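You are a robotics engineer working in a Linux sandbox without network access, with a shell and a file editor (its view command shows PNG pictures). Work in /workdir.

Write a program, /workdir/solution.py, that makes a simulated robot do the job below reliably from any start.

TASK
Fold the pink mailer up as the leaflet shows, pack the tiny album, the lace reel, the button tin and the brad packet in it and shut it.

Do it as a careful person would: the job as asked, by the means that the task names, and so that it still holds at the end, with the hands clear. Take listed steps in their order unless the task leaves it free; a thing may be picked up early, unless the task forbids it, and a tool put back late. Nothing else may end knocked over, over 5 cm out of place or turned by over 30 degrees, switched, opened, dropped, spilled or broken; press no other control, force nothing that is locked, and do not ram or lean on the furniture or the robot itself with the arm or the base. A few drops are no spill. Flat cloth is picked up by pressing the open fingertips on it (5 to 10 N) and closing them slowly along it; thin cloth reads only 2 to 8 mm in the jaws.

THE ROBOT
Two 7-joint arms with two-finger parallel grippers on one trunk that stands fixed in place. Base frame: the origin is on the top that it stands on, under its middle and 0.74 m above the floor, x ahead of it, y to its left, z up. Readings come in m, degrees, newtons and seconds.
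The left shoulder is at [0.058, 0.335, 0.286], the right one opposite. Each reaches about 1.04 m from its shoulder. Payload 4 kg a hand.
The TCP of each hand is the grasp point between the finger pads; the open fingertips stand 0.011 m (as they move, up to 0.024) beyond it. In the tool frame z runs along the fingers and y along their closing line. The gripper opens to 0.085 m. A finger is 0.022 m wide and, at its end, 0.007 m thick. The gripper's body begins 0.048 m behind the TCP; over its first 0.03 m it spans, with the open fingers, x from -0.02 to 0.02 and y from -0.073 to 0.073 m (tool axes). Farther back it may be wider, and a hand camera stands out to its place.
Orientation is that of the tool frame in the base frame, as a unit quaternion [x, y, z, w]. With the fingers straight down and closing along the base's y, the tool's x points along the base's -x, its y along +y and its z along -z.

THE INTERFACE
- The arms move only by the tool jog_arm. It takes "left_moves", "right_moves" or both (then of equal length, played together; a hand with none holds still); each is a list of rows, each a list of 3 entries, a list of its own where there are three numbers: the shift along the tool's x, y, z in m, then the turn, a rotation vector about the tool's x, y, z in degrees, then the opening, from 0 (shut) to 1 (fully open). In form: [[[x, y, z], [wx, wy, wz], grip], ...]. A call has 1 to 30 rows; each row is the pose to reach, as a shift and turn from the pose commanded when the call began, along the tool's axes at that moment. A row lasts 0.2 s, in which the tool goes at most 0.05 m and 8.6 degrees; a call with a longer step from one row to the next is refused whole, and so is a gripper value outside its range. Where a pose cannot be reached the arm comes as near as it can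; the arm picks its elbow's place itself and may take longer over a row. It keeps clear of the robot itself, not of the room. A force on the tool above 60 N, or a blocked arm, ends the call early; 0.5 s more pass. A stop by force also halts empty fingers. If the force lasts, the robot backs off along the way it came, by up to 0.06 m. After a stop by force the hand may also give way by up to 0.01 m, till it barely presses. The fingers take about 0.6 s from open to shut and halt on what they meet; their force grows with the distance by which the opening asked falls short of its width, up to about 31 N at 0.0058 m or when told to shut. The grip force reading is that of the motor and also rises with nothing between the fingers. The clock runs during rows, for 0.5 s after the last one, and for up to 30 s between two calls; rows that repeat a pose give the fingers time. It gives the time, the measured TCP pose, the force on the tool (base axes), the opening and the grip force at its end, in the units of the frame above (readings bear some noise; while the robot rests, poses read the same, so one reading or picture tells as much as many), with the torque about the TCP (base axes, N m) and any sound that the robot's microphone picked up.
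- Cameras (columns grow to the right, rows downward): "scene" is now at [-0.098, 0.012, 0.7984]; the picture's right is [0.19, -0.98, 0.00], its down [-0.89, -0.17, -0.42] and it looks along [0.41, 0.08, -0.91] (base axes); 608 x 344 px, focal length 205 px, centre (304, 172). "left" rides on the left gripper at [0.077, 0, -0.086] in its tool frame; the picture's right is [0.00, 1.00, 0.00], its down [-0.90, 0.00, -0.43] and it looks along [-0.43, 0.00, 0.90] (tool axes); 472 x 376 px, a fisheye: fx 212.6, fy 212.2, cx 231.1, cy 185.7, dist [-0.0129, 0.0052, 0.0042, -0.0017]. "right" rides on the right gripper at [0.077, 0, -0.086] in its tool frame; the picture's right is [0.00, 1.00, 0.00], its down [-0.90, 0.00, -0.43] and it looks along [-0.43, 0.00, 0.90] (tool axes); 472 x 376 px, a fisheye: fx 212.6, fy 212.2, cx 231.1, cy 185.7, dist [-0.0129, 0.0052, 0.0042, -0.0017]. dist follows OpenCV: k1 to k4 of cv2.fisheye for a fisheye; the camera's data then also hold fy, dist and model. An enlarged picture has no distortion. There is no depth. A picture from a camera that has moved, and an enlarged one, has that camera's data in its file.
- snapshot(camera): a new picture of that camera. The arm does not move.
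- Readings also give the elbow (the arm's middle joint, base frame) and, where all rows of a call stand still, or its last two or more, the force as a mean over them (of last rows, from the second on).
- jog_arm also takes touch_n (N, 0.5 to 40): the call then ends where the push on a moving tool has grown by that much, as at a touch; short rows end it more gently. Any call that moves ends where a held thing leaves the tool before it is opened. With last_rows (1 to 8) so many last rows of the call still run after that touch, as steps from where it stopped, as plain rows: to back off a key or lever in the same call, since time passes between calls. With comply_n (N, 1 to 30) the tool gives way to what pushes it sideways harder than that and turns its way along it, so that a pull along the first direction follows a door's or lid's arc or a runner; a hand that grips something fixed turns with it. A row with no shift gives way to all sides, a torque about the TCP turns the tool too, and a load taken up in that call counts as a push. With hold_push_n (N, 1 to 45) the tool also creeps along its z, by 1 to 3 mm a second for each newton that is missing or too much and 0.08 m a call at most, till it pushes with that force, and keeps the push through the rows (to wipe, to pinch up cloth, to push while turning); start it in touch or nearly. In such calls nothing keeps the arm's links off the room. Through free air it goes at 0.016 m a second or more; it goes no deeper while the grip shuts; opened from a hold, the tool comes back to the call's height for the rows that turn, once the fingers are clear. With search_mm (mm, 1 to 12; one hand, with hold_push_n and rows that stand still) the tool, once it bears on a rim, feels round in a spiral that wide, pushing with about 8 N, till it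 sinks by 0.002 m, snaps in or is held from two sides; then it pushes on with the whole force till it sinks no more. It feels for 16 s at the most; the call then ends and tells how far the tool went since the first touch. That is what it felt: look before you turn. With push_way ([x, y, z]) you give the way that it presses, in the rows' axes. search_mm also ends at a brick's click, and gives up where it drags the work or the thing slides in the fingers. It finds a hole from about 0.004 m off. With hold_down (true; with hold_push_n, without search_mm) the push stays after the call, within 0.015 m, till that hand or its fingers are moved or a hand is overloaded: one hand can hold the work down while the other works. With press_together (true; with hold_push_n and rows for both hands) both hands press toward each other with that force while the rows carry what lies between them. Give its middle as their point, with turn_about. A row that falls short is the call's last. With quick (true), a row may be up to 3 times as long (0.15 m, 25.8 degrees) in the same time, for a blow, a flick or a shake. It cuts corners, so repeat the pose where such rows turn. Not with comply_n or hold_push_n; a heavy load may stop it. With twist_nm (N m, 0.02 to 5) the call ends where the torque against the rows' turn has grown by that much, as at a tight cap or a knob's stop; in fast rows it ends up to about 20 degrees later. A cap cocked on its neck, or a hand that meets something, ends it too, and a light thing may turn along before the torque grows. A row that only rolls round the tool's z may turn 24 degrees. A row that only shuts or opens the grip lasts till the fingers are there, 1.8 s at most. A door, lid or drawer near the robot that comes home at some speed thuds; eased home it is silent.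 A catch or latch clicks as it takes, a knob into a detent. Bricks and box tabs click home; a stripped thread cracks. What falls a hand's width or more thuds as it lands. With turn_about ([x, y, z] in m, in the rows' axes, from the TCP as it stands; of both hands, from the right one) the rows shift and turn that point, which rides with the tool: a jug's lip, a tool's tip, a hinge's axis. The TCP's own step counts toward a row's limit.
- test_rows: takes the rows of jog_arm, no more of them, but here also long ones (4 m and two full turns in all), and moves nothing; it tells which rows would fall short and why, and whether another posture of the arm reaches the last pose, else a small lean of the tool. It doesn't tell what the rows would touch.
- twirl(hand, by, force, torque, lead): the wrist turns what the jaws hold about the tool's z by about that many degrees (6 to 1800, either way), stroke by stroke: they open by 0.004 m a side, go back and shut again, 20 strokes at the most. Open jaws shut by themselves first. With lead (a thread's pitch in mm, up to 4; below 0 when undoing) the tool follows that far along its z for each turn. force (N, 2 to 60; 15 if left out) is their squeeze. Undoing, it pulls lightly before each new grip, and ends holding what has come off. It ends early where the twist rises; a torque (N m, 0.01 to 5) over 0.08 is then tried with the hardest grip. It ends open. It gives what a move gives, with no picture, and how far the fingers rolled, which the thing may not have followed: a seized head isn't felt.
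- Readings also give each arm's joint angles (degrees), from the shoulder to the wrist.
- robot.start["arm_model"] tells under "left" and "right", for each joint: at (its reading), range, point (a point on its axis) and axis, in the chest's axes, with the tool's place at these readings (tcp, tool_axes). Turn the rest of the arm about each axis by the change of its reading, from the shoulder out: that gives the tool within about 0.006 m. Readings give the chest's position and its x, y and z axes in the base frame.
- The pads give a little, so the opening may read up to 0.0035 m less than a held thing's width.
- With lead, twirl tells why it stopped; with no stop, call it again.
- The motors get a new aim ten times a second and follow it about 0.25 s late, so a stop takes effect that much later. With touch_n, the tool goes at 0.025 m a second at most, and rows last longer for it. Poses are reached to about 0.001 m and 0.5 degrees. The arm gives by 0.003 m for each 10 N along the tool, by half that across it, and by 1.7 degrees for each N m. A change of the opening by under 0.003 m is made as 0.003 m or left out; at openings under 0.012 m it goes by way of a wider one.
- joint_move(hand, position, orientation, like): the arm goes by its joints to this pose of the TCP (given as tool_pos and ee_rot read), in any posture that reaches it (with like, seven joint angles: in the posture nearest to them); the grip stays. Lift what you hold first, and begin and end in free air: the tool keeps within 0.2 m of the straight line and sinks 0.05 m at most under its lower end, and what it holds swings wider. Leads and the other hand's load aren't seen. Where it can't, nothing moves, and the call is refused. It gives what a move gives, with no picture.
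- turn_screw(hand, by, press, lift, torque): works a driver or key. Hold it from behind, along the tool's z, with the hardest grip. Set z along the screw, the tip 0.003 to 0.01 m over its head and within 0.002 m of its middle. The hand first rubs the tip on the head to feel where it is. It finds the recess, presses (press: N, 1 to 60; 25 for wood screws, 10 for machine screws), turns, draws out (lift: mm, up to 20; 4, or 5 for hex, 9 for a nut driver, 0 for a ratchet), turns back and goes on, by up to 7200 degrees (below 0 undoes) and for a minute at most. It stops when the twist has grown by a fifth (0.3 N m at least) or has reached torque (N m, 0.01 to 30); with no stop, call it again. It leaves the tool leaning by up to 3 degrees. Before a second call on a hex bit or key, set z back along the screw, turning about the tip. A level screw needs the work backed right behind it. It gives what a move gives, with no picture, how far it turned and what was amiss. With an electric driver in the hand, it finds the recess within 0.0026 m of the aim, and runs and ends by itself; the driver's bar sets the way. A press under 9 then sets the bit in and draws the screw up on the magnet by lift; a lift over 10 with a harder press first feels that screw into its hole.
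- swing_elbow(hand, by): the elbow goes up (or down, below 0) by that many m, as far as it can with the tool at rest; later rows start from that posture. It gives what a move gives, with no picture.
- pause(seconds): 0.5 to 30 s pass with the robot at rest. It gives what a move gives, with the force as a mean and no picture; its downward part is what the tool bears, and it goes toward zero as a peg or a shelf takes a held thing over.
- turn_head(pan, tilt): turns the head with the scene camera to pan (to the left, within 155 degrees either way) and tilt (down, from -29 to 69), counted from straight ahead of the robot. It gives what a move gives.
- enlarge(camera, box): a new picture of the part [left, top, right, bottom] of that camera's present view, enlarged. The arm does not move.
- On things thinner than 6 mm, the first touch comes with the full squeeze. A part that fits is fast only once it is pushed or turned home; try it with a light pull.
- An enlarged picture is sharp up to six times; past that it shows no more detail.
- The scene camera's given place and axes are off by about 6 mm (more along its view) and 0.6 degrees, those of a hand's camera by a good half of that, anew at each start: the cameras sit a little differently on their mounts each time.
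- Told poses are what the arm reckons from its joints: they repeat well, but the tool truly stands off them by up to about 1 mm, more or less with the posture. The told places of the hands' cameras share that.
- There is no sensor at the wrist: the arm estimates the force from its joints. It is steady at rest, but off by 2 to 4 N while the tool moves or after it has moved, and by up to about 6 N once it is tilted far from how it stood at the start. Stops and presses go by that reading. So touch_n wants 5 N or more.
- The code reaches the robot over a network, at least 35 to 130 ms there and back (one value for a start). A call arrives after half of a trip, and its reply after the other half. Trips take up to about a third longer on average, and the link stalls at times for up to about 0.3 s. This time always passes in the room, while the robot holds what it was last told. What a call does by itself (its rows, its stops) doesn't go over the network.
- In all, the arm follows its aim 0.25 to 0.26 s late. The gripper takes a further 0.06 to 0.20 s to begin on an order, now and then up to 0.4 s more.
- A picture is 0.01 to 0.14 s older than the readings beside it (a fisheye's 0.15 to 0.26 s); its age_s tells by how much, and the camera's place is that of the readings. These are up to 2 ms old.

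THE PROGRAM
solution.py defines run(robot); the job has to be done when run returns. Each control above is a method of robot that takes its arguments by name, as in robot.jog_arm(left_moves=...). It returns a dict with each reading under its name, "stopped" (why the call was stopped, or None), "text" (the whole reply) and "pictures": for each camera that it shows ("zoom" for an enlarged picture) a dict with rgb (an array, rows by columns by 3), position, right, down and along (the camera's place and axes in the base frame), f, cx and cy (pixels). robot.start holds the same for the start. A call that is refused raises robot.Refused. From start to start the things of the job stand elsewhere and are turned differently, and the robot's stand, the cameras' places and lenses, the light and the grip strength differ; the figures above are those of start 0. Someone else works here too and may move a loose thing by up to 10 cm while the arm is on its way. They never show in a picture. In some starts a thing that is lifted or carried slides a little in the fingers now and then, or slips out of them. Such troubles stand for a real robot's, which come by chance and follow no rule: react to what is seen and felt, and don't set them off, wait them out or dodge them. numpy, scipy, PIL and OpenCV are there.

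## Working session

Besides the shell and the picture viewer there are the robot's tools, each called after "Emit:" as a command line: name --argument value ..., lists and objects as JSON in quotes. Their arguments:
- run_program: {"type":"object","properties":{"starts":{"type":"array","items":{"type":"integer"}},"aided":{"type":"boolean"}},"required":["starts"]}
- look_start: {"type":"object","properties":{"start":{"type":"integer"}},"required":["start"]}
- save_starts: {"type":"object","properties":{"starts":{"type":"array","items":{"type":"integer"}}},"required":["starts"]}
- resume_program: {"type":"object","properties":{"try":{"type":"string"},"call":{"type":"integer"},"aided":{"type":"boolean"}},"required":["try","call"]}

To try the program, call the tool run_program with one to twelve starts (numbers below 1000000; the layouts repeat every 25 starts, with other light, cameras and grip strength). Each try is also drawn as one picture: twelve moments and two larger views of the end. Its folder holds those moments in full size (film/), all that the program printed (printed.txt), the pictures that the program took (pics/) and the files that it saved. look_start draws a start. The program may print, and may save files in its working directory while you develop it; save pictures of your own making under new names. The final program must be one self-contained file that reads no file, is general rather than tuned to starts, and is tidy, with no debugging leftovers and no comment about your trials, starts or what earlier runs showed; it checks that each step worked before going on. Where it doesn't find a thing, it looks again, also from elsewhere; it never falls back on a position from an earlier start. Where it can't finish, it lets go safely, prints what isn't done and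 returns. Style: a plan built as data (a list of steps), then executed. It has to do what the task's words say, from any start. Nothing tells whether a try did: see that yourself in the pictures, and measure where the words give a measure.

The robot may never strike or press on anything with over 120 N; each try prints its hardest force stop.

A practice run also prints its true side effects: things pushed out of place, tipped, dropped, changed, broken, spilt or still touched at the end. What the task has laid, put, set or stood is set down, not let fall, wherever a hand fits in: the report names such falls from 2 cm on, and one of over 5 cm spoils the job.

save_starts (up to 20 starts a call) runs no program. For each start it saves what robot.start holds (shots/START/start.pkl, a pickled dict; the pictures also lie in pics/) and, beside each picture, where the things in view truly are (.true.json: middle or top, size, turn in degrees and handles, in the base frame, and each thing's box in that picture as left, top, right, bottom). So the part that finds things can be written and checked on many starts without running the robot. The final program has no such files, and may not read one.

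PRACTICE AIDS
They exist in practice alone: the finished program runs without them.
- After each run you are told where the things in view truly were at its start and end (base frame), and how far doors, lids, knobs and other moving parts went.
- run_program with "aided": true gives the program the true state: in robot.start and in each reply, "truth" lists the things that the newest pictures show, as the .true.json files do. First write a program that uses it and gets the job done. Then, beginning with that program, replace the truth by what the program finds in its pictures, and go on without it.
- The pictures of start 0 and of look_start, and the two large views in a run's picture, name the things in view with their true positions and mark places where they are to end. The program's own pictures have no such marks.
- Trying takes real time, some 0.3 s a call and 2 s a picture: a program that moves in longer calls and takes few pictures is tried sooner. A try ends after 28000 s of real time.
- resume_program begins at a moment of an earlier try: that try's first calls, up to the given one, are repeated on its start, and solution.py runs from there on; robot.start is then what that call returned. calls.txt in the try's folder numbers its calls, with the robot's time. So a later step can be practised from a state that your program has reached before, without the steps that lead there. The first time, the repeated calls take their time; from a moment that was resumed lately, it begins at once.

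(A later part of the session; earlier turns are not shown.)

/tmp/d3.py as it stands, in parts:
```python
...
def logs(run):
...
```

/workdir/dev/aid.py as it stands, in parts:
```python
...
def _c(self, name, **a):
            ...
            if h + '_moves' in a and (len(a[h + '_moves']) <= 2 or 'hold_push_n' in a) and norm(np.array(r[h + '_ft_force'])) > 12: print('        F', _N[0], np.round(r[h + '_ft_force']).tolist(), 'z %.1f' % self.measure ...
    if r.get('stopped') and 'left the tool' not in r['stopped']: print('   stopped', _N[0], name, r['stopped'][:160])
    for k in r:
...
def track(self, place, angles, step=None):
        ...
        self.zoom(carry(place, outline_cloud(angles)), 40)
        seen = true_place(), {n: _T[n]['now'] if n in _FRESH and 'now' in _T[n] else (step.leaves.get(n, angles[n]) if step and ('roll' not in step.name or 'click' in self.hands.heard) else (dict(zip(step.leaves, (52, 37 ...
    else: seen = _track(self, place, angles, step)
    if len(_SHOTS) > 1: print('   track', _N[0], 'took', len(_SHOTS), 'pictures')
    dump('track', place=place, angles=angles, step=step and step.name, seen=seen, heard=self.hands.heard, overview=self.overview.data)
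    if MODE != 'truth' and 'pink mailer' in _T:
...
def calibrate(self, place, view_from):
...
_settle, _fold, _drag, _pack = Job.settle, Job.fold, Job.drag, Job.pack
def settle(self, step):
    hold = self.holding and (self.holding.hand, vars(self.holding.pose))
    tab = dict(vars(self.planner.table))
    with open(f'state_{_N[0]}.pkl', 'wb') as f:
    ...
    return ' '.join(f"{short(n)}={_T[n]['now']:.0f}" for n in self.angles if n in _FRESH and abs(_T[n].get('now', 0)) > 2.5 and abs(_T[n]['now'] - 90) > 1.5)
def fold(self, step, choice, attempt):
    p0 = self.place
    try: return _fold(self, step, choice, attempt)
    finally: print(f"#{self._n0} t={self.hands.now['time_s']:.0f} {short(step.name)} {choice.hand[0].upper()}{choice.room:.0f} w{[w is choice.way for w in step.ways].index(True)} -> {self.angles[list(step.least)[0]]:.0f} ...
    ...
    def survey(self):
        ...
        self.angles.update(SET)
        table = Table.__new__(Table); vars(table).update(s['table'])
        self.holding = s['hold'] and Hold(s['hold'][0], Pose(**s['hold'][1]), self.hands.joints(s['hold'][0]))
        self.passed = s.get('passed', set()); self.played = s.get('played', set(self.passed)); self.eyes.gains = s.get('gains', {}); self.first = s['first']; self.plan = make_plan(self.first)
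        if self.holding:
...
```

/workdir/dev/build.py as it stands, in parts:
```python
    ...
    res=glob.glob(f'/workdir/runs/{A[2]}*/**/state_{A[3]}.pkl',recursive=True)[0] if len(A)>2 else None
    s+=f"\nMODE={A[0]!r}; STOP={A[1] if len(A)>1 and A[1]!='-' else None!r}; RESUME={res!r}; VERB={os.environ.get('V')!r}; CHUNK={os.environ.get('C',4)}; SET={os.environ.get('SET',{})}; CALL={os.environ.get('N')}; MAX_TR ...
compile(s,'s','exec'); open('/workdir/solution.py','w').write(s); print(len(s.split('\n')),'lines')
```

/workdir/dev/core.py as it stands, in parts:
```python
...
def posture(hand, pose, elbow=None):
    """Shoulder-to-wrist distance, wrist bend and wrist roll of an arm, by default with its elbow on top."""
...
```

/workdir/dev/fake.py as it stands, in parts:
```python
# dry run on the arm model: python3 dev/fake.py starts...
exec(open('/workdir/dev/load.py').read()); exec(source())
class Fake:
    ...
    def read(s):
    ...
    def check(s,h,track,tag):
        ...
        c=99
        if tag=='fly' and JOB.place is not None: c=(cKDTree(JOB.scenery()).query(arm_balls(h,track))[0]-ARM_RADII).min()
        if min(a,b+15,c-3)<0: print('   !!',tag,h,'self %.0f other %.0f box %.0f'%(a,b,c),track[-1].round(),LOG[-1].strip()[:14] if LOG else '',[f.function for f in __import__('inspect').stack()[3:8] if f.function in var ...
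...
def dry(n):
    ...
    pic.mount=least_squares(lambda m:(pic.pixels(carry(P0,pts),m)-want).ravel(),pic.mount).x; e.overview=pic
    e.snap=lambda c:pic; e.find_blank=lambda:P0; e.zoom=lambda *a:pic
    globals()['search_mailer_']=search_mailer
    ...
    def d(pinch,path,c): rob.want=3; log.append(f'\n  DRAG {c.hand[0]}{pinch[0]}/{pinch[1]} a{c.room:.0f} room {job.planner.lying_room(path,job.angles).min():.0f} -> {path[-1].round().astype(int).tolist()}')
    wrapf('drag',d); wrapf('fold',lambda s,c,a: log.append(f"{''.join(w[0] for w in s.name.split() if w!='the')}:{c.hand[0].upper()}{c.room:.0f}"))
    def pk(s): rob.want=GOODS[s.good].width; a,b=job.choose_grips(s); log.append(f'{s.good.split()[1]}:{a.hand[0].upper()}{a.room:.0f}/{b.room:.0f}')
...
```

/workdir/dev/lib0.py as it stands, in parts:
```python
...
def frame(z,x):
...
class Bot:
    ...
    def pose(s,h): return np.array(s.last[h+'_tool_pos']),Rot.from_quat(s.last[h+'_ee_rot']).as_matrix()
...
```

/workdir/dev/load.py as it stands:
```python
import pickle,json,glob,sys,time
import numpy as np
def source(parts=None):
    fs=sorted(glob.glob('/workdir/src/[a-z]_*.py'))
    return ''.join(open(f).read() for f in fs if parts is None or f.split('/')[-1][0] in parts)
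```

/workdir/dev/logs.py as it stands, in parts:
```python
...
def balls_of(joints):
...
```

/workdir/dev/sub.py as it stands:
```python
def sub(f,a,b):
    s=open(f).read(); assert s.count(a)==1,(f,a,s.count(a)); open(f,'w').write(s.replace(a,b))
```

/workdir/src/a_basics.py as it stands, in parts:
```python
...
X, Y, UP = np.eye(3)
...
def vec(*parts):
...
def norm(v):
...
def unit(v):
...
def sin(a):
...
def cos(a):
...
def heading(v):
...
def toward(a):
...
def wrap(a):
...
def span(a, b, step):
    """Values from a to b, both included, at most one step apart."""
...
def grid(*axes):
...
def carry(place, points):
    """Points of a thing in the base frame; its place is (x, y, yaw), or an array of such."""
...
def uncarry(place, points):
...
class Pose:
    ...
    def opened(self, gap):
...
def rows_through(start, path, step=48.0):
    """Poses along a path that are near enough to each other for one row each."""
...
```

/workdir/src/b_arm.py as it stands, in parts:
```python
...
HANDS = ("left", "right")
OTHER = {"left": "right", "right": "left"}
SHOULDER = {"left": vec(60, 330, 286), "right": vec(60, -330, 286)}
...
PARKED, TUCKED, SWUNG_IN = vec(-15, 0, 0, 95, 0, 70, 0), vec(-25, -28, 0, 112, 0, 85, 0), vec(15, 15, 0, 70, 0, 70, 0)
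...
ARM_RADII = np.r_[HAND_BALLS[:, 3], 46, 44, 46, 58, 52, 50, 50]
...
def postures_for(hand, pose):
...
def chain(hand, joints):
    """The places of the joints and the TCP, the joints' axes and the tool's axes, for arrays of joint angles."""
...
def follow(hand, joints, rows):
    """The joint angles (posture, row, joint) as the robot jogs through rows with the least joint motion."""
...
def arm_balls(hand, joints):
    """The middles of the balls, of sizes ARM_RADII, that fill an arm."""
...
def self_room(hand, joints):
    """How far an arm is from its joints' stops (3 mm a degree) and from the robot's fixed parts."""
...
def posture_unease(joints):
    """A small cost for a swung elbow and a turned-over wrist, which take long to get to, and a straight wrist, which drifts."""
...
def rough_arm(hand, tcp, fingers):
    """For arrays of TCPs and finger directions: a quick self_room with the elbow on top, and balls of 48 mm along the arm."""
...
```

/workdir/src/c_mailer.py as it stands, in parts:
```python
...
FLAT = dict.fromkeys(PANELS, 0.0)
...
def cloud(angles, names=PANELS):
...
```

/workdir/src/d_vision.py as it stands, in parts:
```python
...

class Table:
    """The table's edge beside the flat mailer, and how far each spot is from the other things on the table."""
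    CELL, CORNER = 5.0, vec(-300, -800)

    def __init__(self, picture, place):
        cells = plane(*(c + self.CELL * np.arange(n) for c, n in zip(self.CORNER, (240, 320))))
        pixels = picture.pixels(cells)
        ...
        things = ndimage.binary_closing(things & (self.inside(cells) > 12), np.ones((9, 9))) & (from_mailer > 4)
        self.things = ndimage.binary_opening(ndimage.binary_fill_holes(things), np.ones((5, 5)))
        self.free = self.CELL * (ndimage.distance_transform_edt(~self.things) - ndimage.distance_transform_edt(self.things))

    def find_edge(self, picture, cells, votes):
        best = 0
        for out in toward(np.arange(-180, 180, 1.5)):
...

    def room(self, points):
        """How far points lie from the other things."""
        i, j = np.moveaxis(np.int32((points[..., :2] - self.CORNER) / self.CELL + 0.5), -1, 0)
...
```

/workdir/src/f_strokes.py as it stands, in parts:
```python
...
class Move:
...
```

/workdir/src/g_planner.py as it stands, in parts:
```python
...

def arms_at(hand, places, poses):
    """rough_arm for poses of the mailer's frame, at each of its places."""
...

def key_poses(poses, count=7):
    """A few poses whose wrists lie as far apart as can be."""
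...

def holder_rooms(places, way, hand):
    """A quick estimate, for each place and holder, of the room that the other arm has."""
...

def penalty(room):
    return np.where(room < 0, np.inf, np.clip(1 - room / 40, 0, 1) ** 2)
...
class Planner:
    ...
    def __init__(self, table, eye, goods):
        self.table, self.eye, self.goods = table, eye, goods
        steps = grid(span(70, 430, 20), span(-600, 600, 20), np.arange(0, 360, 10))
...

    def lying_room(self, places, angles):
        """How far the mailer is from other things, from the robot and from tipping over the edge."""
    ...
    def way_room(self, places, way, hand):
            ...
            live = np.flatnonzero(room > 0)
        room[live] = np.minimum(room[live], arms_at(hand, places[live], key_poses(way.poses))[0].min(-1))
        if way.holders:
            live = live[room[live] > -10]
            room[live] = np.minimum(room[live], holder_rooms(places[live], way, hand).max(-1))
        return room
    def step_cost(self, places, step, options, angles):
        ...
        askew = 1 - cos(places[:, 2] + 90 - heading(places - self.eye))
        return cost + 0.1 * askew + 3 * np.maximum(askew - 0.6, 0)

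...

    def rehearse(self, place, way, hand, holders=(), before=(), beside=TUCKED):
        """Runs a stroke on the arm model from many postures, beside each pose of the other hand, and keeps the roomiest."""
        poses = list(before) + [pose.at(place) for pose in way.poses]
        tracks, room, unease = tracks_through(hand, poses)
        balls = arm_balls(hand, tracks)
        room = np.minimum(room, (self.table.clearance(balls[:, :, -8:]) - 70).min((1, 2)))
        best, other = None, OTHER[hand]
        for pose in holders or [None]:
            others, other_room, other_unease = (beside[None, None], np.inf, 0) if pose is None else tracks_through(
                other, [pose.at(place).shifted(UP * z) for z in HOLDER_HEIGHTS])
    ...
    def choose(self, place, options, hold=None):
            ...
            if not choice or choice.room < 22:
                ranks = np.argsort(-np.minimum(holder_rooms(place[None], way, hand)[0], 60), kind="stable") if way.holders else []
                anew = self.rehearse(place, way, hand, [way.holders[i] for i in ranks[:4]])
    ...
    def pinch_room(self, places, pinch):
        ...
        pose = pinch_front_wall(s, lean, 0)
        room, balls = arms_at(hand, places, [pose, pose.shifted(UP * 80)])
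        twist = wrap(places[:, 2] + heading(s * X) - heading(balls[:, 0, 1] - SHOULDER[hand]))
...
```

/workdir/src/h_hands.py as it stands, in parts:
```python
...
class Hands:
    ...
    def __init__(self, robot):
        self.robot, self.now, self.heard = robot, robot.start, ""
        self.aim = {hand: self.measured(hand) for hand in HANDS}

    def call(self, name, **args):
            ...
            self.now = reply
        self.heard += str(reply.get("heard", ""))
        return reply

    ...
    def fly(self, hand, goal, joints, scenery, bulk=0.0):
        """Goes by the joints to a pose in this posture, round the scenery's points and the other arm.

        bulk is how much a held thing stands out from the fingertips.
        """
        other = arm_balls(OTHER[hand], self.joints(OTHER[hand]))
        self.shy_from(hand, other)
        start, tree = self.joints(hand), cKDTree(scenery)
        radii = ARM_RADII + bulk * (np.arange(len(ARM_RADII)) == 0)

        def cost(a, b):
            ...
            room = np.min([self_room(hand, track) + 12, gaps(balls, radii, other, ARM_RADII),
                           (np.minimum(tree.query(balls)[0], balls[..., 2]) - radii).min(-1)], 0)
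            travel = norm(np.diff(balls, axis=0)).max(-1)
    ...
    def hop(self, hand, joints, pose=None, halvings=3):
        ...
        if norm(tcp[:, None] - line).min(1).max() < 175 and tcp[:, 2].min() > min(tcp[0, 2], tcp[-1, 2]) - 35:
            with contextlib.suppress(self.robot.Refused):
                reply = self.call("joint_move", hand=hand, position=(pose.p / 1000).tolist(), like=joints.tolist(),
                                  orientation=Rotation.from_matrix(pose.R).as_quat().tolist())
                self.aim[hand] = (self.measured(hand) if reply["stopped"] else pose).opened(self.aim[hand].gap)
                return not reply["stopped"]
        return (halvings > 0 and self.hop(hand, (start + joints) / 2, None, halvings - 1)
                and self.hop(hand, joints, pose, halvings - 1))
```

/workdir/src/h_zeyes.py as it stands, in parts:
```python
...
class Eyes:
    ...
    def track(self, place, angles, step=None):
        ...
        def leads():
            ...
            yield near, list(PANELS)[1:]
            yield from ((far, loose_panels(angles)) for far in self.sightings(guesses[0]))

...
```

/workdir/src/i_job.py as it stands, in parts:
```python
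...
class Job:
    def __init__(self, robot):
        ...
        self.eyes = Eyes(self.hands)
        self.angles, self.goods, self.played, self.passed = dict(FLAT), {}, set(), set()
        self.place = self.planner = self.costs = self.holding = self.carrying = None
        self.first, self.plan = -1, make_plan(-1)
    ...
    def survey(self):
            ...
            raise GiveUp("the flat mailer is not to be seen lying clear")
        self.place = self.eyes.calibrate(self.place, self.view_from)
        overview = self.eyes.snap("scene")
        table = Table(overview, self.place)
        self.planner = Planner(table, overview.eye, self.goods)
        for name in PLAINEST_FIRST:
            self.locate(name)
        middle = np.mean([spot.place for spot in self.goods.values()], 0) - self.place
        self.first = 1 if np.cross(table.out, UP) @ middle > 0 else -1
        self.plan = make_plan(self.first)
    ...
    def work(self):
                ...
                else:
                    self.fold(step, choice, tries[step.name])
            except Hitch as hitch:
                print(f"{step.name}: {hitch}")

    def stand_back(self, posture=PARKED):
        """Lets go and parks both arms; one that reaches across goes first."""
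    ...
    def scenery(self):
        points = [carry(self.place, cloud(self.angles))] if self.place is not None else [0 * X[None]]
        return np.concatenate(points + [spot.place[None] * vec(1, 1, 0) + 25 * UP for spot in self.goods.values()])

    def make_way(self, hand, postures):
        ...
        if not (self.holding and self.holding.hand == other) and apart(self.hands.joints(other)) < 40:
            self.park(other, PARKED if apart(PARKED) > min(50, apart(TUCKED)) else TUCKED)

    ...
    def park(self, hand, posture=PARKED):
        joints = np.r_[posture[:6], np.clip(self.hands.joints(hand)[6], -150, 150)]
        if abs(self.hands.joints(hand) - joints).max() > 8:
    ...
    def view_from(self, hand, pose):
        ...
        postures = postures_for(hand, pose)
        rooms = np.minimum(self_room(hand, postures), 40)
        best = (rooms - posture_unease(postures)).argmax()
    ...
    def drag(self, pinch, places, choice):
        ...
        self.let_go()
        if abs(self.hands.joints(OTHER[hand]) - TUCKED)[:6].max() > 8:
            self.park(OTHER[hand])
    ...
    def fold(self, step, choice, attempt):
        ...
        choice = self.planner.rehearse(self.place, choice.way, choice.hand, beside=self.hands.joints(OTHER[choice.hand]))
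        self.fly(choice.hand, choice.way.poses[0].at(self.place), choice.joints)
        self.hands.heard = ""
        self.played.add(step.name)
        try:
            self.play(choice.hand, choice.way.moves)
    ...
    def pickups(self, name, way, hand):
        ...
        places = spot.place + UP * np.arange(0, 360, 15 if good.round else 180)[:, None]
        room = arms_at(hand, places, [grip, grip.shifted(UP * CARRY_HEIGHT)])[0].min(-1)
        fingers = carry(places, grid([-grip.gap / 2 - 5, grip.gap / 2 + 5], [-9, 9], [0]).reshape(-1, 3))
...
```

View /workdir/pics/s.png

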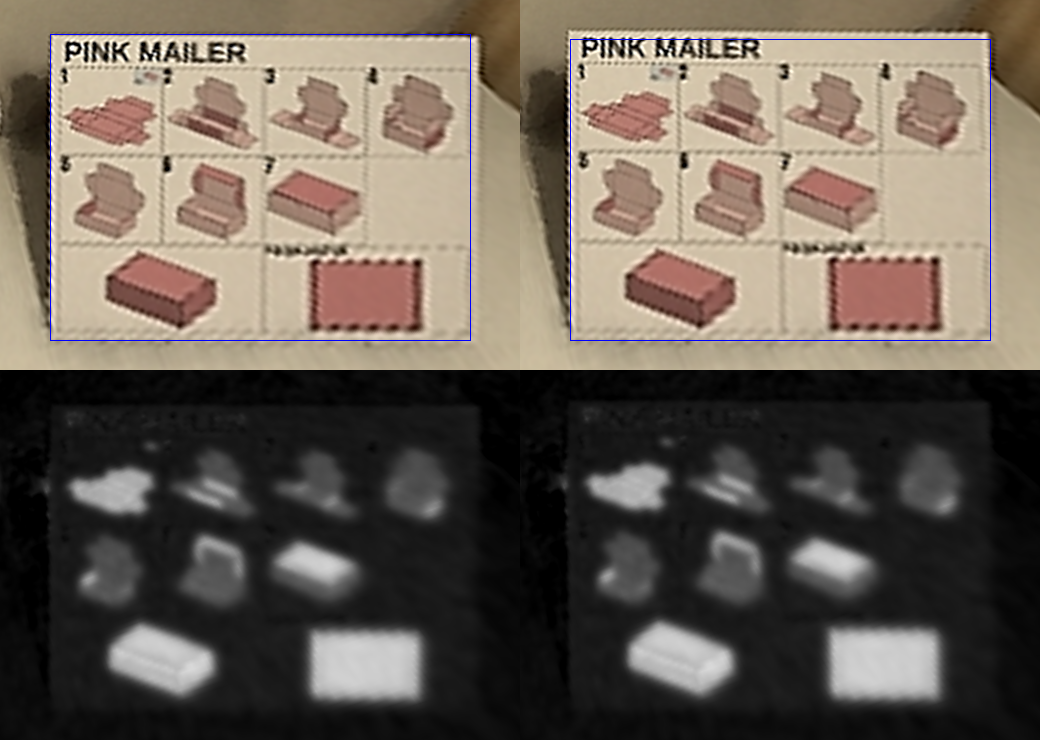

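```bash
cd /workdir; cp -r src /tmp/src_ctx10; python3 - <<'E'
exec(open('/workdir/dev/sub.py').read())
D='src/d_vision.py'
sub(D,'''class Table:
    """The table's edge beside the flat mailer, and how far each spot is from the other things on the table."""
    CELL, CORNER = 5.0, vec(-300, -800)
''','''EASEL, EASEL_LEAN = vec(210, 96, 265), 62.0     # the leaflet's half width, half depth and height; its face's angle
DRAWINGS = ((-148, 223, 82, 46), (52, 147, 81, 52), (-100, 52, 107, 74), (104, 47, 114, 73))


def on_leaflet(right, up):
    """Points of the leaflet's face, in its easel's frame."""
    return np.stack([right, up * cos(EASEL_LEAN) - 94, up * sin(EASEL_LEAN)], -1)


def find_leaflet(picture):
    """The place of the leaflet's easel, known by its four boldest drawings, or None if it isn't in view."""
    ring = toward(np.arange(0, 360, 45)).T
    marks = np.array([[on_leaflet(u + k * w * ring[0], v + k * h * ring[1]) for k in (0.3, 0.72)] for u, v, w, h in DRAWINGS])
    pink = cv2.GaussianBlur(np.clip(picture.pink / 0.08, 0, 1) * picture.clear, (0, 0), 1.5)

    def contrasts(places):
        return -np.diff(sample(pink, picture.pixels(carry(places, marks))).mean(-1))[..., 0]

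    places = grid(span(-200, 800, 20), span(-700, 700, 20), span(-80, 80, 8)).reshape(-1, 3)
    places[:, 2] += heading(places - picture.eye) - 90
    for step in (8, 3, 1):
        place = places[np.sort(contrasts(places))[:, :3].sum(1).argmax()]
        places = place + grid(*(span(-3 * d, 3 * d, d) for d in (step, step, step / 4))).reshape(-1, 3)
    return place if np.sort(contrasts(place))[1] > 0.4 else None


class Table:
    """The table's edge beside the flat mailer, the wall behind the table, the leaflet and the other things on it."""
    CELL, CORNER, DEPTH = 5.0, vec(-300, -800), 845.0
''')
sub(D,'''        self.things = ndimage.binary_opening(ndimage.binary_fill_holes(things), np.ones((5, 5)))
        self.free = self.CELL * (ndimage.distance_transform_edt(~self.things) - ndimage.distance_transform_edt(self.things))
''','''        things = ndimage.binary_opening(ndimage.binary_fill_holes(things), np.ones((5, 5)))
        self.leaflet, self.bumps = find_leaflet(picture), []
        things |= self.headroom(cells) < 5
        self.free = self.CELL * (ndimage.distance_transform_edt(~things) - ndimage.distance_transform_edt(things))
''')
sub(D,'''    def room(self, points):
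        """How far points lie from the other things."""''','''    def headroom(self, points):
        """How far points lie from what is tall: the wall, the leaflet and whatever an arm has run into."""
        room = self.DEPTH - self.inside(points)
        if self.leaflet is not None:
            x, y, z = np.moveaxis(uncarry(self.leaflet, points), -1, 0)
            beyond = np.max([z * cos(EASEL_LEAN) - (y + EASEL[1]) * sin(EASEL_LEAN), y - EASEL[1], z - EASEL[2], 0 * z], 0)
            room = np.minimum(room, np.hypot(beyond, np.maximum(abs(x) - EASEL[0], 0)))
        for bump in self.bumps:
            room = np.minimum(room, norm(points - bump))
        return room

    def arm_room(self, balls):
        return (self.headroom(balls) - ARM_RADII).min(-1)

    def room(self, points):
        """How far points on the table lie from the other things."""''')

G='src/g_planner.py'
s=open(G).read()
a=s.index('def arms_at'); b=s.index('def key_poses'); s=s[:a]+s[b:]
a=s.index('def holder_rooms'); b=s.index('def penalty'); s=s[:a]+s[b:]
s=s.replace('''    def lying_room(self''','''    def arms_at(self, hand, places, poses):
        """rough_arm, among the tall things, for poses of the mailer's frame at each of its places."""
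        tcp, fingers = np.array([p.p for p in poses]), np.array([p.R[:, 2] for p in poses])
        room, balls = rough_arm(hand, carry(places, tcp), carry(places * UP, fingers))
        return np.minimum(room, self.table.headroom(balls).min(-1) - 70), balls

    def holder_rooms(self, places, way, hand):
        """A quick estimate, for each place and holder, of the room that the other arm has."""
        balls = self.arms_at(hand, places, key_poses(way.poses))[1]
        room, other = self.arms_at(OTHER[hand], places, way.holders)
        return np.minimum(room, norm(balls.reshape(len(places), 1, 4 * balls.shape[1], 1, 3) - other[:, :, None]).min((-1, -2)) - 96)

    def tracks_through(self, hand, poses):
        """An arm's joint angles through these poses from many postures; with each track's least room and its unease."""
        starts, rows = postures_for(hand, poses[0]), rows_through(poses[0], poses)
        tracks = np.concatenate([starts[:, None], follow(hand, starts, rows[1:])], 1)
        strayed = norm(chain(hand, tracks)[0][:, :, 7] - np.array([row.p for row in rows])).max(1) > 3
        tracks = tracks[:, np.unique(np.linspace(0, len(rows) - 1, 24).astype(int))]
        room = np.minimum(self_room(hand, tracks), self.table.arm_room(arm_balls(hand, tracks)) - 12)
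        return tracks, np.where(strayed, -99, room.min(1)), posture_unease(tracks).mean(1)

    def hidden(self, places, angles):
        """How much of the mailer the arms' bases and upper arms hide from the head."""
        rays = (carry(places, outline_cloud(angles)[::4]) - self.eye) * vec(1, 1, 0)
        posts = [(shoulder - self.eye) * vec(1, 1, 0) for shoulder in SHOULDER.values()]
        return sum(((norm(np.cross(unit(rays), post)) < 62) & (rays @ post > post @ post)).mean(-1) for post in posts)

    def lying_room(self''')
s=s.replace("np.minimum(room[live], arms_at(","np.minimum(room[live], self.arms_at(").replace("room[live], holder_rooms(","room[live], self.holder_rooms(")
s=s.replace("room, unease = tracks_through(","room, unease = self.tracks_through(").replace("else tracks_through(","else self.tracks_through(")
s=s.replace("np.minimum(holder_rooms(","np.minimum(self.holder_rooms(").replace("room, balls = arms_at(","room, balls = self.arms_at(")
s=s.replace("return cost + 0.1 * askew + 3 * np.maximum(askew - 0.6, 0)","return cost + 0.1 * askew + 3 * np.maximum(askew - 0.6, 0) + 12 * np.maximum(self.hidden(places, angles) - 0.12, 0)")
s=s.replace("before=(), beside=TUCKED):","before=(), beside=None):")
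s=s.replace("        best, other = None, OTHER[hand]\n","        best, other = None, OTHER[hand]\n        beside = berth(other, TUCKED, self.table) if beside is None else beside\n")
s=s.replace('''def penalty(room):''','''def berth(hand, posture, table):
    """A resting posture, turned in as far as the wall asks; straight ahead as long as the room isn't known."""
    turned = posture + np.outer(np.arange(0, 50, 5), np.eye(7)[0])
    if table is None:
        return turned[np.argmax(turned[:, 0] >= 0)]
    return turned[np.argmax(table.headroom(chain(hand, turned)[0][:, 3:]).min(1) > 125)]


def penalty(room):''')
open(G,'w').write(s)

H='src/h_hands.py'
sub(H,'''        """Goes by the joints to a pose in this posture, round the scenery's points and the other arm.

        bulk is how much a held thing stands out from the fingertips.
        """''','''        """Goes by the joints to a pose in this posture, round the other arm and the scenery.

        scenery tells how far points are from it; bulk is how much a held thing stands out from the fingertips.
        """''')
sub(H,"        start, tree = self.joints(hand), cKDTree(scenery)\n        radii = ARM_RADII + bulk * (np.arange(len(ARM_RADII)) == 0)","        start, radii = self.joints(hand), ARM_RADII + bulk * (np.arange(len(ARM_RADII)) == 0)")
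sub(H,"(np.minimum(tree.query(balls)[0], balls[..., 2]) - radii)","(np.minimum(scenery(balls), balls[..., 2]) - radii)")
sub(H,'''            with contextlib.suppress(self.robot.Refused):
                reply = self.call("joint_move", hand=hand, position=(pose.p / 1000).tolist(), like=joints.tolist(),
                                  orientation=Rotation.from_matrix(pose.R).as_quat().tolist())
                self.aim[hand] = (self.measured(hand) if reply["stopped"] else pose).opened(self.aim[hand].gap)
                return not reply["stopped"]
        return (halvings > 0 and self.hop(hand, (start + joints) / 2, None, halvings - 1)
                and self.hop(hand, joints, pose, halvings - 1))
''','''            with contextlib.suppress(self.robot.Refused):
                return self.joint_move(hand, joints, pose)
        return (halvings > 0 and self.hop(hand, (start + joints) / 2, None, halvings - 1)
                and self.hop(hand, joints, pose, halvings - 1))

    def joint_move(self, hand, joints, pose):
        """Tells whether the hand arrived. One that runs into something notes where, and goes back."""
        def attempt(joints, pose):
            reply = self.call("joint_move", hand=hand, position=(pose.p / 1000).tolist(), like=joints.tolist(),
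                              orientation=Rotation.from_matrix(pose.R).as_quat().tolist())
            arrived = not reply["stopped"] and norm(self.measured(hand).p - pose.p) < 8
            self.aim[hand] = (pose if arrived else self.measured(hand)).opened(self.aim[hand].gap)
            return arrived

        back = self.joints(hand), self.measured(hand)
        if attempt(joints, pose):
            return True
        here = self.measured(hand)
        self.bumps.append(here.p - here.R[:, 2] * 70 + unit(pose.p - here.p) * 75)
        with contextlib.suppress(self.robot.Refused):
            attempt(*back)
        return False
''')
sub(H,'''        self.robot, self.now, self.heard = robot, robot.start, ""
''','''        self.robot, self.now, self.bumps = robot, robot.start, []
''')
sub(H,'''        self.heard += str(reply.get("heard", ""))
''','')
sub(D,"self.leaflet, self.bumps = find_leaflet(picture), []","self.leaflet, self.bumps = find_leaflet(picture), bumps")
sub(D,"    def __init__(self, picture, place):\n        cells","    def __init__(self, picture, place, bumps=()):\n        cells")

E_='src/h_zeyes.py'
sub(E_,"yield from ((far, loose_panels(angles)) for far in self.sightings(guesses[0]))","yield from ((far, loose_panels(angles)) for far in self.sightings(guesses[0]) if abs(wrap(far - place)[2]) < 75)")

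J='src/i_job.py'
sub(J,"self.place = self.planner = self.costs","self.place = self.table = self.planner = self.costs")
sub(J,"self.angles, self.goods, self.played, self.passed = dict(FLAT), {}, set(), set()","self.angles, self.goods, self.played, self.passed = dict(FLAT), {}, {}, set()")
sub(J,'''        self.place = self.eyes.calibrate(self.place, self.view_from)
        overview = self.eyes.snap("scene")
        table = Table(overview, self.place)
        self.planner = Planner(table, overview.eye, self.goods)
''','''        self.table = Table(self.eyes.overview, self.place, self.hands.bumps)
        self.place = self.eyes.calibrate(self.place, self.view_from)
        self.table = Table(self.eyes.snap("scene"), self.place, self.hands.bumps)
        self.planner = Planner(self.table, self.eyes.overview.eye, self.goods)
''')
sub(J,"np.cross(table.out, UP)","np.cross(self.table.out, UP)")
sub(J,"self.fold(step, choice, tries[step.name])","self.fold(step, choice)")
sub(J,'''                print(f"{step.name}: {hitch}")
''','''                print(f"{step.name}: {hitch}")
                self.let_go()
''')
sub(J,'''        points = [carry(self.place, cloud(self.angles))] if self.place is not None else [0 * X[None]]
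        return np.concatenate(points + [spot.place[None] * vec(1, 1, 0) + 25 * UP for spot in self.goods.values()])
''','''        """A function that tells how far points are from all that is known to be there."""
        if self.table is None:
            return lambda points: np.inf
        goods = [spot.place * vec(1, 1, 0) + 25 * UP for spot in self.goods.values()]
        tree = cKDTree([*carry(self.place, cloud(self.angles)), *goods])
        return lambda points: np.minimum(tree.query(points)[0], self.table.headroom(points) - 8)
''')
sub(J,"            self.park(other, PARKED if apart(PARKED) > min(50, apart(TUCKED)) else TUCKED)","""            parked, tucked = (apart(berth(other, posture, self.table)) for posture in (PARKED, TUCKED))
            self.park(other, PARKED if parked > min(50, tucked) else TUCKED)""")
sub(J,"joints = np.r_[posture[:6], np.clip","joints = np.r_[berth(hand, posture, self.table)[:6], np.clip")
sub(J,"rooms = np.minimum(self_room(hand, postures), 40)","rooms = np.minimum(self_room(hand, postures), self.table.arm_room(arm_balls(hand, postures)) - 25).clip(max=40)")
sub(J,"if abs(self.hands.joints(OTHER[hand]) - TUCKED)[:6].max() > 8:","if abs(self.hands.joints(OTHER[hand]) - berth(OTHER[hand], TUCKED, self.table))[:6].max() > 8:")
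sub(J,'''    def fold(self, step, choice, attempt):
        if choice.holder:''','''    def fold(self, step, choice):
        tried = self.played.get(step.name, [])
        if tried:
            others = [(way, hand) for way, hand in self.options(step, self.angles) if (id(way), hand) not in tried and not way.last_resort]
            other = self.planner.choose(self.place, others)
            choice = other if other and other.room > 8 else choice
        if choice.holder:''')
sub(J,'''        self.hands.heard = ""
        self.played.add(step.name)
''','''        self.played[step.name] = tried + [(id(choice.way), choice.hand)]
''')
sub(J,"room = arms_at(hand, places","room = self.planner.arms_at(hand, places")
s=open(J).read().replace('self.planner.table','self.table'); open(J,'w').write(s)
sub(J,'''        self.fly(choice.hand, choice.way.poses[0].at(self.place), choice.joints)
''','''        self.fly(choice.hand, choice.way.poses[0].at(self.place), choice.joints)
        if self.holding and self.hands.load(self.holding.hand) < 15:
            raise Hitch("the hold on the mailer is lost")
''')

A='dev/aid.py'
s=open(A).read()
s=s.replace("def fold(self, step, choice, attempt):","def fold(self, step, choice):").replace("_fold(self, step, choice, attempt)","_fold(self, step, choice)")
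s=s.replace("heard=self.hands.heard, ","").replace("'click' in self.hands.heard","True")
s=s.replace("self.played = s.get('played', set(self.passed))","self.played = {k: [] for k in s.get('played', self.passed)}")
s=s.replace("table = Table.__new__(Table); vars(table).update(s['table'])","self.table = table = Table.__new__(Table); table.leaflet = None; vars(table).update(s['table']); table.bumps = self.hands.bumps")
s=s.replace("    if r.get('stopped') and","""    if name == 'joint_move':
        h = a['hand']; d = norm(self.measured(h).p - 1000 * np.array(a['position'])); F = norm(np.array(r[h + '_ft_force']))
        if d > 4 or F > 12: print('   flight', _N[0], h, 'miss %.0f force %.0f' % (d, F))
    if r.get('stopped') and""")
open(A,'w').write(s)
F='dev/fake.py'
s=open(F).read()
s=s.replace("c=(cKDTree(JOB.scenery()).query(arm_balls(h,track))[0]-ARM_RADII).min()","c=(JOB.scenery()(arm_balls(h,track))-ARM_RADII).min()\n        elif JOB.table is not None: c=JOB.table.arm_room(arm_balls(h,track)).min()")
s=s.replace("lambda s,c,a: log","lambda s,c: log")
open(F,'w').write(s)
E
cat > dev/tleaf.py <<'E'
exec(open('/workdir/dev/logs.py').read())
import os
for n in sorted(int(d) for d in os.listdir('/workdir/shots') if d.isdigit()):
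    st=pickle.load(open(f'/workdir/shots/{n}/start.pkl','rb')); T={t['name']:t for t in json.load(open(f'/workdir/shots/{n}/pics/000_scene.true.json'))['things']}
    B=balls_of({h:np.array(st[h+'_joint angles']) for h in HANDS}); d=st['pictures']['scene']
    pic=Picture(d,np.zeros(6),B,Picture(d,np.zeros(6),B).gains()); t0=time.time(); p=find_leaflet(pic); t=T.get('mailer leaflet')
    if p is not None or t: print(n,p if p is None else p.round(1),t and (t['centre'],t['yaw']),round(time.time()-t0,1))
E
python3 dev/tleaf.py
```

```text
1 [268.   92.  -28.6] None 0.4
6 [ -20.  -360.  -235.7] None 0.4
7 [  60.  -368.  -167.3] None 0.4
12 [-165.  -162.  -275.4] None 0.4
15 [ -60.  -249.  -104.9] None 0.5
17 [ -40.  -360.  -236.3] None 0.4
18 [392. 280. -14.] ([0.388, 0.271, 0.133], -14.0) 0.4
22 [-188.  -188.  -281.2] None 0.4
23 [232.  -40.  -99.8] ([0.225, -0.04, 0.136], -100.0) 0.4
24 [-195.     5.  -281.2] None 0.4
201 [257.  100.  -23.5] None 0.4
203 [-123.  -280.  -263.9] None 0.4
206 [ -20.  -345.  -238.4] None 0.4
212 [-168.  -153.  -275.4] None 0.4
213 [-168.  -285.  -269.3] None 0.4
215 [-165.  -245.  -272.1] None 0.5
216 [-197.  -156.  -265.7] None 0.4
217 [ -32.  -348.  -235.1] None 0.4
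218 [383.  272.  -14.8] ([0.388, 0.271, 0.133], -14.0) 0.4
219 [ 237.  -220.   -82.3] None 0.4
221 [-112.  -280.  -270.5] None 0.4
222 [-197.  -186.  -280.9] None 0.4
223 [228.  -32.  -99.3] ([0.225, -0.04, 0.136], -100.0) 0.3
224 [-195.   13. -281.] None 0.4
226 [271.   88.  -28.7] None 0.4
228 [-123.  -277.  -264.9] None 0.4
230 [-208.  -103.  -280.3] None 0.5
231 [ -17.  -357.  -237.4] None 0.4
232 [-117.  -183.  -229.8] None 0.4
234 [-208.  -80. -261.] None 0.4
237 [-177.  -157.  -276.7] None 0.4
238 [ -37.  -265.   -87.3] None 0.4
240 [-160.  -240.  -270.9] None 0.5
242 [-208.  -203.  -255.9] None 0.4
243 [392.  280.  -13.3] ([0.388, 0.271, 0.133], -14.0) 0.4
245 [-152.  -124.  -270.5] None 0.5
247 [-188.  -180.  -280.9] None 0.4
248 [237.  -40.  -99.7] ([0.225, -0.04, 0.136], -100.0) 0.4
249 [-192.    11.    79.4] None 0.4
251 [275.   89.  -25.7] None 0.4
253 [-120.  -285.  -264.6] None 0.4
254 [-197.  -205.  -261.1] None 0.4
255 [ 120.   -75.  -133.3] None 0.4
256 [ -20.  -351.  -238.4] None 0.4
257 [  60.  -355.  -161.8] None 0.4
259 [-208.   -80.  -260.4] None 0.5
```

```bash
cd /workdir; python3 - <<'E'
exec(open('/workdir/dev/sub.py').read())
D='src/d_vision.py'
sub(D,'''    pink = cv2.GaussianBlur(np.clip(picture.pink / 0.08, 0, 1) * picture.clear, (0, 0), 1.5)

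    def contrasts(places):
        return -np.diff(sample(pink, picture.pixels(carry(places, marks))).mean(-1))[..., 0]
''','''    ink = cv2.GaussianBlur(np.clip(picture.pink / 0.08, 0, 1), (0, 0), 1.5)
    ink, paper = ink * picture.clear, (1 - ink) * picture.clear

    def contrasts(places):
        pixels = picture.pixels(carry(places, marks))
        return (sample(ink, pixels[..., 0, :, :]) + sample(paper, pixels[..., 1, :, :])).mean(-1) - 1
''')
sub(D,"    return place if np.sort(contrasts(place))[1] > 0.4 else None","    globals()['SC']=np.sort(contrasts(place)).round(2)  # TEST\n    return place if np.sort(contrasts(place))[1] > 0.4 else None")
E
sed -i 's/round(time.time()-t0,1))/SC)/' dev/tleaf.py; python3 dev/tleaf.py; sed -i '/# TEST/d' src/d_vision.py
```

```text
1 [268.   92.  -28.6] None [0.12 0.53 0.56 0.56]
12 [-165.  -162.  -275.4] None [0.16 0.8  0.83 0.83]
14 [ 225.  -143.   -96.9] None [0.   0.44 0.46 0.5 ]
15 [ -60.  -252.  -104.9] None [0.41 0.45 0.72 0.73]
18 [392.  280.  -13.3] ([0.388, 0.271, 0.133], -14.0) [0.81 0.81 0.91 0.96]
22 [-188.  -188.  -281.2] None [0.35 0.76 0.79 0.81]
23 [232.  -40.  -99.8] ([0.225, -0.04, 0.136], -100.0) [0.79 0.82 0.85 0.88]
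201 [257.  100.  -23.5] None [0.19 0.49 0.49 0.5 ]
203 [-123.  -280.  -263.9] None [0.76 0.83 0.87 0.87]
209 [260.    3.  -79.4] None [-0.    0.4   0.46  0.47]
213 [-168.  -285.  -269.3] None [0.84 0.87 0.88 0.89]
214 [ 223.  -140.   -96.2] None [0.   0.42 0.42 0.46]
215 [ -25.  -248.   -91.8] None [-0.    0.47  0.67  0.76]
216 [-197.  -159.  -265.7] None [0.27 0.73 0.78 0.85]
217 [-148.  -367.  -246.7] None [-0.    0.46  0.57  0.75]
218 [383.  272.  -14.8] ([0.388, 0.271, 0.133], -14.0) [0.77 0.89 0.89 0.92]
221 [-112.  -280.  -270.5] None [0.76 0.78 0.82 0.85]
222 [-197.  -189.  -280.9] None [0.56 0.82 0.83 0.86]
223 [228.  -32.  -99.3] ([0.225, -0.04, 0.136], -100.0) [0.79 0.83 0.87 0.88]
226 [271.   88.  -28.7] None [0.12 0.53 0.55 0.63]
228 [-123.  -277.  -264.9] None [0.75 0.82 0.84 0.88]
238 [ -37.  -265.   -87.3] None [-0.    0.57  0.64  0.82]
240 [ -20. -245.  -91.] None [-0.    0.46  0.65  0.72]
242 [-208.  -200.  -255.9] None [0.56 0.58 0.59 0.95]
243 [395.  277.  -13.3] ([0.388, 0.271, 0.133], -14.0) [0.67 0.77 0.89 0.89]
246 [-109.  -279.  -270.9] None [0.8  0.85 0.86 0.87]
247 [-189.  -181.  -280.9] None [0.53 0.8  0.84 0.85]
248 [237.  -40.  -99.7] ([0.225, -0.04, 0.136], -100.0) [0.79 0.8  0.86 0.87]
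251 [275.   89.  -25.7] None [0.13 0.54 0.57 0.58]
253 [-120.  -285.  -264.6] None [0.79 0.82 0.85 0.9 ]
```

```bash
cd /workdir; sed -i 's/np.sort(contrasts(place))\[1\] > 0.4/np.sort(contrasts(place))[1] > 0.66/' src/d_vision.py; sed -i "s/e.find_blank=lambda:P0;/e.find_blank=lambda:P0; e.overview=pic;/" dev/fake.py; time bash dev/dryall.sh 2>&1 | cut -c1-420
```

```text
0 [312,-195,128] edge 492 cpu 18+19 sim 621 flights 101 hfwu:L9.  | r-1/0 a31 r27>[403,-279,270].....  | r-1/0 a31 r53>[423,-259,-70]..  | r1/0 a43 r21>[422,-19,-100].........  | r1/0 a91 r52>[422,21,280]..  
1 [270,-137,56] edge 442 cpu 16+18 sim 631 flights 103..  | l1/0 a89 r20>[352,-160,-90]....  | r-1/0 a39 r55>[372,-100,310]..  | r1/0 a43 r51>[372,-100,-100]..  | r1/0 a46 r50>[372,40,270].......  | l1/0 a23 r52>[372,-260,-90]..  | l1/0 a23 r53>[372,-260,230].  
2 [346,-187,83] edge 491 cpu 18+18 sim 640 flights 111..  | r1/0 a24 r20>[402,-280,-90].....  | r-1/0 a28 r52>[422,-380,-80]....  | r-1/0 a32 r36>[421,-20,-100].......  | r-1/0 a83 r39>[422,-100,-80]..  
3 [372,-248,125] edge 542 cpu 21+19 sim 578 flights 89 hfwu:R9.  | r-1/0 a90 r25>[452,-58,270]..... frfei:R16...  | r1/0 a93 r65>[451,142,-90].........  
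4 [289,-185,80] edge 443 cpu 16+23 sim 680 flights 113..  | r-1/0 a20 r21>[352,-221,-90]....  | l1/0 a40 r22>[372,-162,-50]...  | l1/0 a58 r25>[372,-222,-100]..  | r-1/0 a35 r25>[372,-82,320] rrsi:R18  | l1/0 a23 r35>[372,-262,-90] album:L19/130. tin:L12/64....  | l1/0 a23 r53>[372,-262,230].  
5 [250,-165,53] edge 442 cpu 15+18 sim 627 flights 103..  | l1/0 a83 r27>[352,-160,-90]....  | r-1/0 a39 r55>[372,-100,-50]..  | r1/0 a43 r51>[372,-100,-100]..  | r1/0 a46 r50>[372,40,270].......  | l1/0 a24 r52>[372,-260,-90]..  | l1/0 a24 r53>[372,-260,-130].  
6 [204,-138,143] edge 437 cpu 15+18 sim 668 flights 121..  | r1/0 a19 r27>[351,-436,-89]..... frfei:R18.  | r1/22 a37 r51>[371,-396,-99]..  | r-1/22 a29 r50>[366,44,271]......  | l1/0 a24 r52>[369,-256,-89]..  | l1/0 a24 r53>[369,-256,-129].  
7 [244,-297,88] edge 442 cpu 14+20 sim 654 flights 111 hfwu:R9.  | r1/22 a31 r27>[353,-359,-90].....  | r1/22 a31 r52>[373,-399,-80]..  | r1/22 a38 r51>[373,-399,-100]..  | r1/0 a15 r32>[372,-39,-40]...  | l1/0 a36 r42>[372,-239,-80].....  | l1/0 a36 r53>[372,-219,-120]. !! fl31/53/-2 fl30/47/-1
8 [255,-185,75] edge 494 cpu 17+17 sim 615 flights 101..  | r1/0 a25 r20>[403,-281,-90].....  | r-1/0 a29 r52>[423,-381,280]....  | r1/0 a43 r38>[424,-61,-50]..  | r1/0 a51 r50>[424,-161,-90]..... frwi:R18.  
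9 [273,-261,69] edge 440 cpu 14+18 sim 660 flights 111..  | r1/22 a30 r27>[350,-360,-90].....  | r1/22 a30 r52>[370,-420,280]..  | r1/22 a37 r51>[370,-400,-100]..  | r1/22 a32 r25>[370,-40,320]..  | l1/0 a22 r38>[370,-260,-90]. tin:L12/30....  | l1/0 a22 r53>[370,-260,230].  
10 [200,-165,-176] edge 441 cpu 14+28 sim 664 flights 109. ffw:R15  | l1/-22 a33 r18>[354,-357,-90].....  | r1/22 a32 r52>[374,-397,-80]..  | r1/22 a38 r51>[374,-397,-100]..  | r1/22 a38 r48>[373,-237,310] rrsi:R11  | l1/-22 a76 r50>[373,-257,-90].. tin:L16/86....  | l1/0 a26 r53>[373,-257,-130].  
11 [169,-81,37] edge 342 cpu 11+21 sim 654 flights 101..  | l1/0 a106 r25>[319,-36,-105]...  | r-1/0 a92 r20>[404,49,-135].  | r-1/0 a79 r28>[503,120,-125]...  | r-1/0 a79 r27>[390,7,-135].  | r-1/0 a160 r63>[362,35,-135].  | r-1/0 a165 r50>[446,92,-95].........  
12 [299,-174,65] edge 492 cpu 18+17 sim 590 flights 93..  | r1/0 a23 r25>[401,-282,-90].....  | r-1/0 a28 r52>[420,-382,280].... rrsi:R15...  | r1/0 a36 r50>[421,-162,-90]... frwi:R17.  
13 [298,-162,100] edge 494 cpu 19+20 sim 631 flights 103..  | r-1/0 a51 r40>[383,-164,269]....  | r1/0 a23 r51>[421,-384,-91].....  | r-1/0 a34 r50>[424,-24,259].......  | r-1/0 a131 r39>[425,36,-81]..  
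14 [213,-74,62] edge 340 cpu 10+18 sim 657 flights 108..  | l1/0 a103 r25>[332,-23,-105]...  | r-1/0 a103 r15>[403,48,-135].  | r-1/0 a115 r32>[488,104,-115]...  | r-1/0 a115 r22>[432,76,-125]..  | r-1/0 a153 r35>[446,90,-95].........  
15 [322,-129,98] edge 541 cpu 22+18 sim 608 flights 97..  | r-1/0 a74 r20>[432,-158,270].....  | r1/0 a53 r45>[472,-318,-80]............  | r1/0 a58 r53>[472,-298,-110].  
16 [317,-195,88] edge 442 cpu 14+19 sim 679 flights 123..  | r1/0 a14 r20>[350,-422,-90].....  | r1/22 a53 r52>[370,-422,280]..  | r1/22 a37 r51>[370,-402,-100]..  | r1/22 a33 r32>[372,-62,320]....  | l1/0 a33 r47>[371,-242,-80]....  | l1/0 a33 r53>[371,-222,-120].  
17 [257,-251,97] edge 441 cpu 14+22 sim 667 flights 113 hfwu:R9.  | r-1/0 a22 r27>[351,-200,270]....  | r-1/0 a26 r35>[371,100,-90]...  | r-1/0 a96 r40>[371,-40,-90]..  | r-1/0 a23 r40>[371,260,-90].. reel:R12/12.  | r-1/0 a23 r40>[371,-120,-100]...  | r-1/0 a69 r22>[371,140,-80]..  
18 [254,-181,-27] edge 392 cpu 10+16 sim 623 flights 107 hfwu:R11.  | l-1/0 a29 r21>[341,-301,-130]..  | r-1/22 a52 r25>[441,-301,-80]......  | r-1/0 a44 r38>[420,-1,-100]......  | r-1/0 a63 r25>[440,-221,-100].. frwi:R14. !! fl101/262/-40 fl134/384/-40 fl135/452/-79 fl141/569/-97
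19 [214,-178,79] edge 442 cpu 14+22 sim 680 flights 121 hfwu:R9.  | r1/0 a15 r27>[353,-419,-90].....  | r1/22 a54 r52>[373,-399,-80]..  | r1/22 a38 r51>[373,-399,-100]..  | r1/0 a15 r20>[372,-39,-40]..  | l1/0 a25 r35>[372,-259,-90]. tin:L15/26....  | l1/0 a25 r53>[372,-259,-130]. !! fl30/53/-2 fl30/127/-1
20 [360,-261,118] edge 542 cpu 20+20 sim 594 flights 97 hfwu:R9.  | r-1/0 a81 r27>[453,-159,270].....  | r1/0 a66 r45>[472,-79,-90].... rrsi:R15.......  | r1/0 a68 r60>[412,-79,-90].  
21 [358,-247,144] edge 539 cpu 20+17 sim 595 flights 96..  | r-1/0 a49 r47>[432,-256,271].....  | r1/0 a41 r52>[472,-315,-79]............  | r1/0 a58 r53>[472,-295,-109].  
22 [245,-171,112] edge 442 cpu 16+24 sim 656 flights 106 hfwu:R9.  | r-1/0 a34 r27>[353,-178,270]....  | r1/0 a13 r51>[375,-397,-80]...  | r1/22 a39 r51>[375,-397,-100]..  | r1/0 a15 r30>[372,-37,-40].  | l1/0 a27 r47>[374,-257,-90].. tin:L16/41....  | l1/0 a27 r53>[374,-257,-130]. !! fl47/44/-3 fl46/128/-1
24 [205,-105,106] edge 444 cpu 16+23 sim 658 flights 113 hfwu:R7.  | r-1/0 a38 r21>[354,-120,270]....  | r1/0 a30 r36>[374,-120,-50].. hliwu:L19  | r1/0 a38 r43>[374,-120,-100]. hriwu:R18  | r1/0 a40 r38>[374,20,310]...  | l1/0 a37 r50>[374,-240,-80].....  | l1/0 a37 r53>[374,-220,-120].  
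  
real	7m10.224s
user	12m54.349s
sys	1m8.299s
```

```bash
cd /workdir; grep -n '!!' /tmp/f1.txt /tmp/f2.txt | cut -c1-220
```

```text
/tmp/f1.txt:41:   !! fly left self 31 other 53 box -2 [  65.   63.   -0.   37.   -3.   71. -165.] frfei:R26 ['fly', 'fly']
/tmp/f1.txt:42:   !! fly left self 30 other 47 box -1 [  61.   48.   -1.   55.   -3.   68. -160.] hliwu:L72 ['fly', 'park']
/tmp/f2.txt:34:   !! fly left self 101 other 262 box -40 [-15.   0.   0.  95.  -0.  70.  90.]  ['fly', 'park']
/tmp/f2.txt:35:   !! fly left self 134 other 384 box -40 [ 36.  17.   3. 100. -19.  62. -88.] hfwu:R11 ['fly', 'fly']
/tmp/f2.txt:36:   !! fly left self 135 other 452 box -79 [-15.   0.  -0.  95.   0.  70. -91.] DRAG r-1/22 a5 ['fly', 'park']
/tmp/f2.txt:37:   !! fly left self 141 other 569 box -97 [10. 24. 10. 96. 46. 10. 17.] flbei:L48 ['fly']
/tmp/f2.txt:38:   !! fly left self 99 other 154 box -2 [ 13.  18.  -2. 103.  38.  27.  76.] flbei:L48 ['fly']
/tmp/f2.txt:39:   !! fly left self 125 other 528 box -36 [-15.   0.   0.  95.   0.  70.  76.] flbei:L48 ['fly']
/tmp/f2.txt:40:   !! fly left self 31 other 229 box -36 [ 13.  46. -83.  87.  49.  89. 165.] flfei:L43 ['fly', 'fly']
/tmp/f2.txt:41:   !! fly left self 75 other 342 box -48 [ -15.    0.   -0.   95.    0.   70. -150.] hliwu:L89 ['fly', 'park']
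/tmp/f2.txt:42:   !! fly left self 75 other 237 box -48 [ 48.  25.   1.  76.  -5.  73. 125.] hliwu:L89 ['fly', 'fly']
/tmp/f2.txt:43:   !! fly left self 141 other 221 box -34 [-15.   0.   0.  95.   0.  70.  70.] rlsi:L39 ['fly', 'park']
/tmp/f2.txt:44:   !! fly left self 116 other 376 box -34 [  32.   17.    2.   81.  -10.   78. -109.] hriwu:R25 ['fly', 'fly']
/tmp/f2.txt:45:   !! fly left self 108 other 119 box -74 [ -15.    0.   -0.   95.    0.   70. -101.] album:R100/101 ['fly', 'park']
/tmp/f2.txt:46:   !! fly left self 136 other 261 box -74 [ 24.  26.   4.  84. -61.  72.  12.] bt:R32 ['fly', 'fly']
/tmp/f2.txt:47:   !! fly left self 103 other 470 box -44 [-15.   0.   0.  95.   0.  70.  43.] sl:R32 ['fly', 'park']
/tmp/f2.txt:53:   !! fly left self 30 other 53 box -2 [  65.   63.    0.   37.   -3.   71. -165.] frfei:R26 ['fly', 'fly']
/tmp/f2.txt:54:   !! fly left self 30 other 127 box -1 [  61.   48.   -1.   55.   -3.   68. -160.] hliwu:L72 ['fly', 'park']
/tmp/f2.txt:70:   !! fly left self 47 other 44 box -3 [  70.   63.   16.   37.  -18.   71. -159.] frbei:R35 ['fly', 'fly']
/tmp/f2.txt:71:   !! fly left self 46 other 128 box -1 [  68.   49.   17.   55.  -18.   69. -153.] hliwu:L73 ['fly', 'park']
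```

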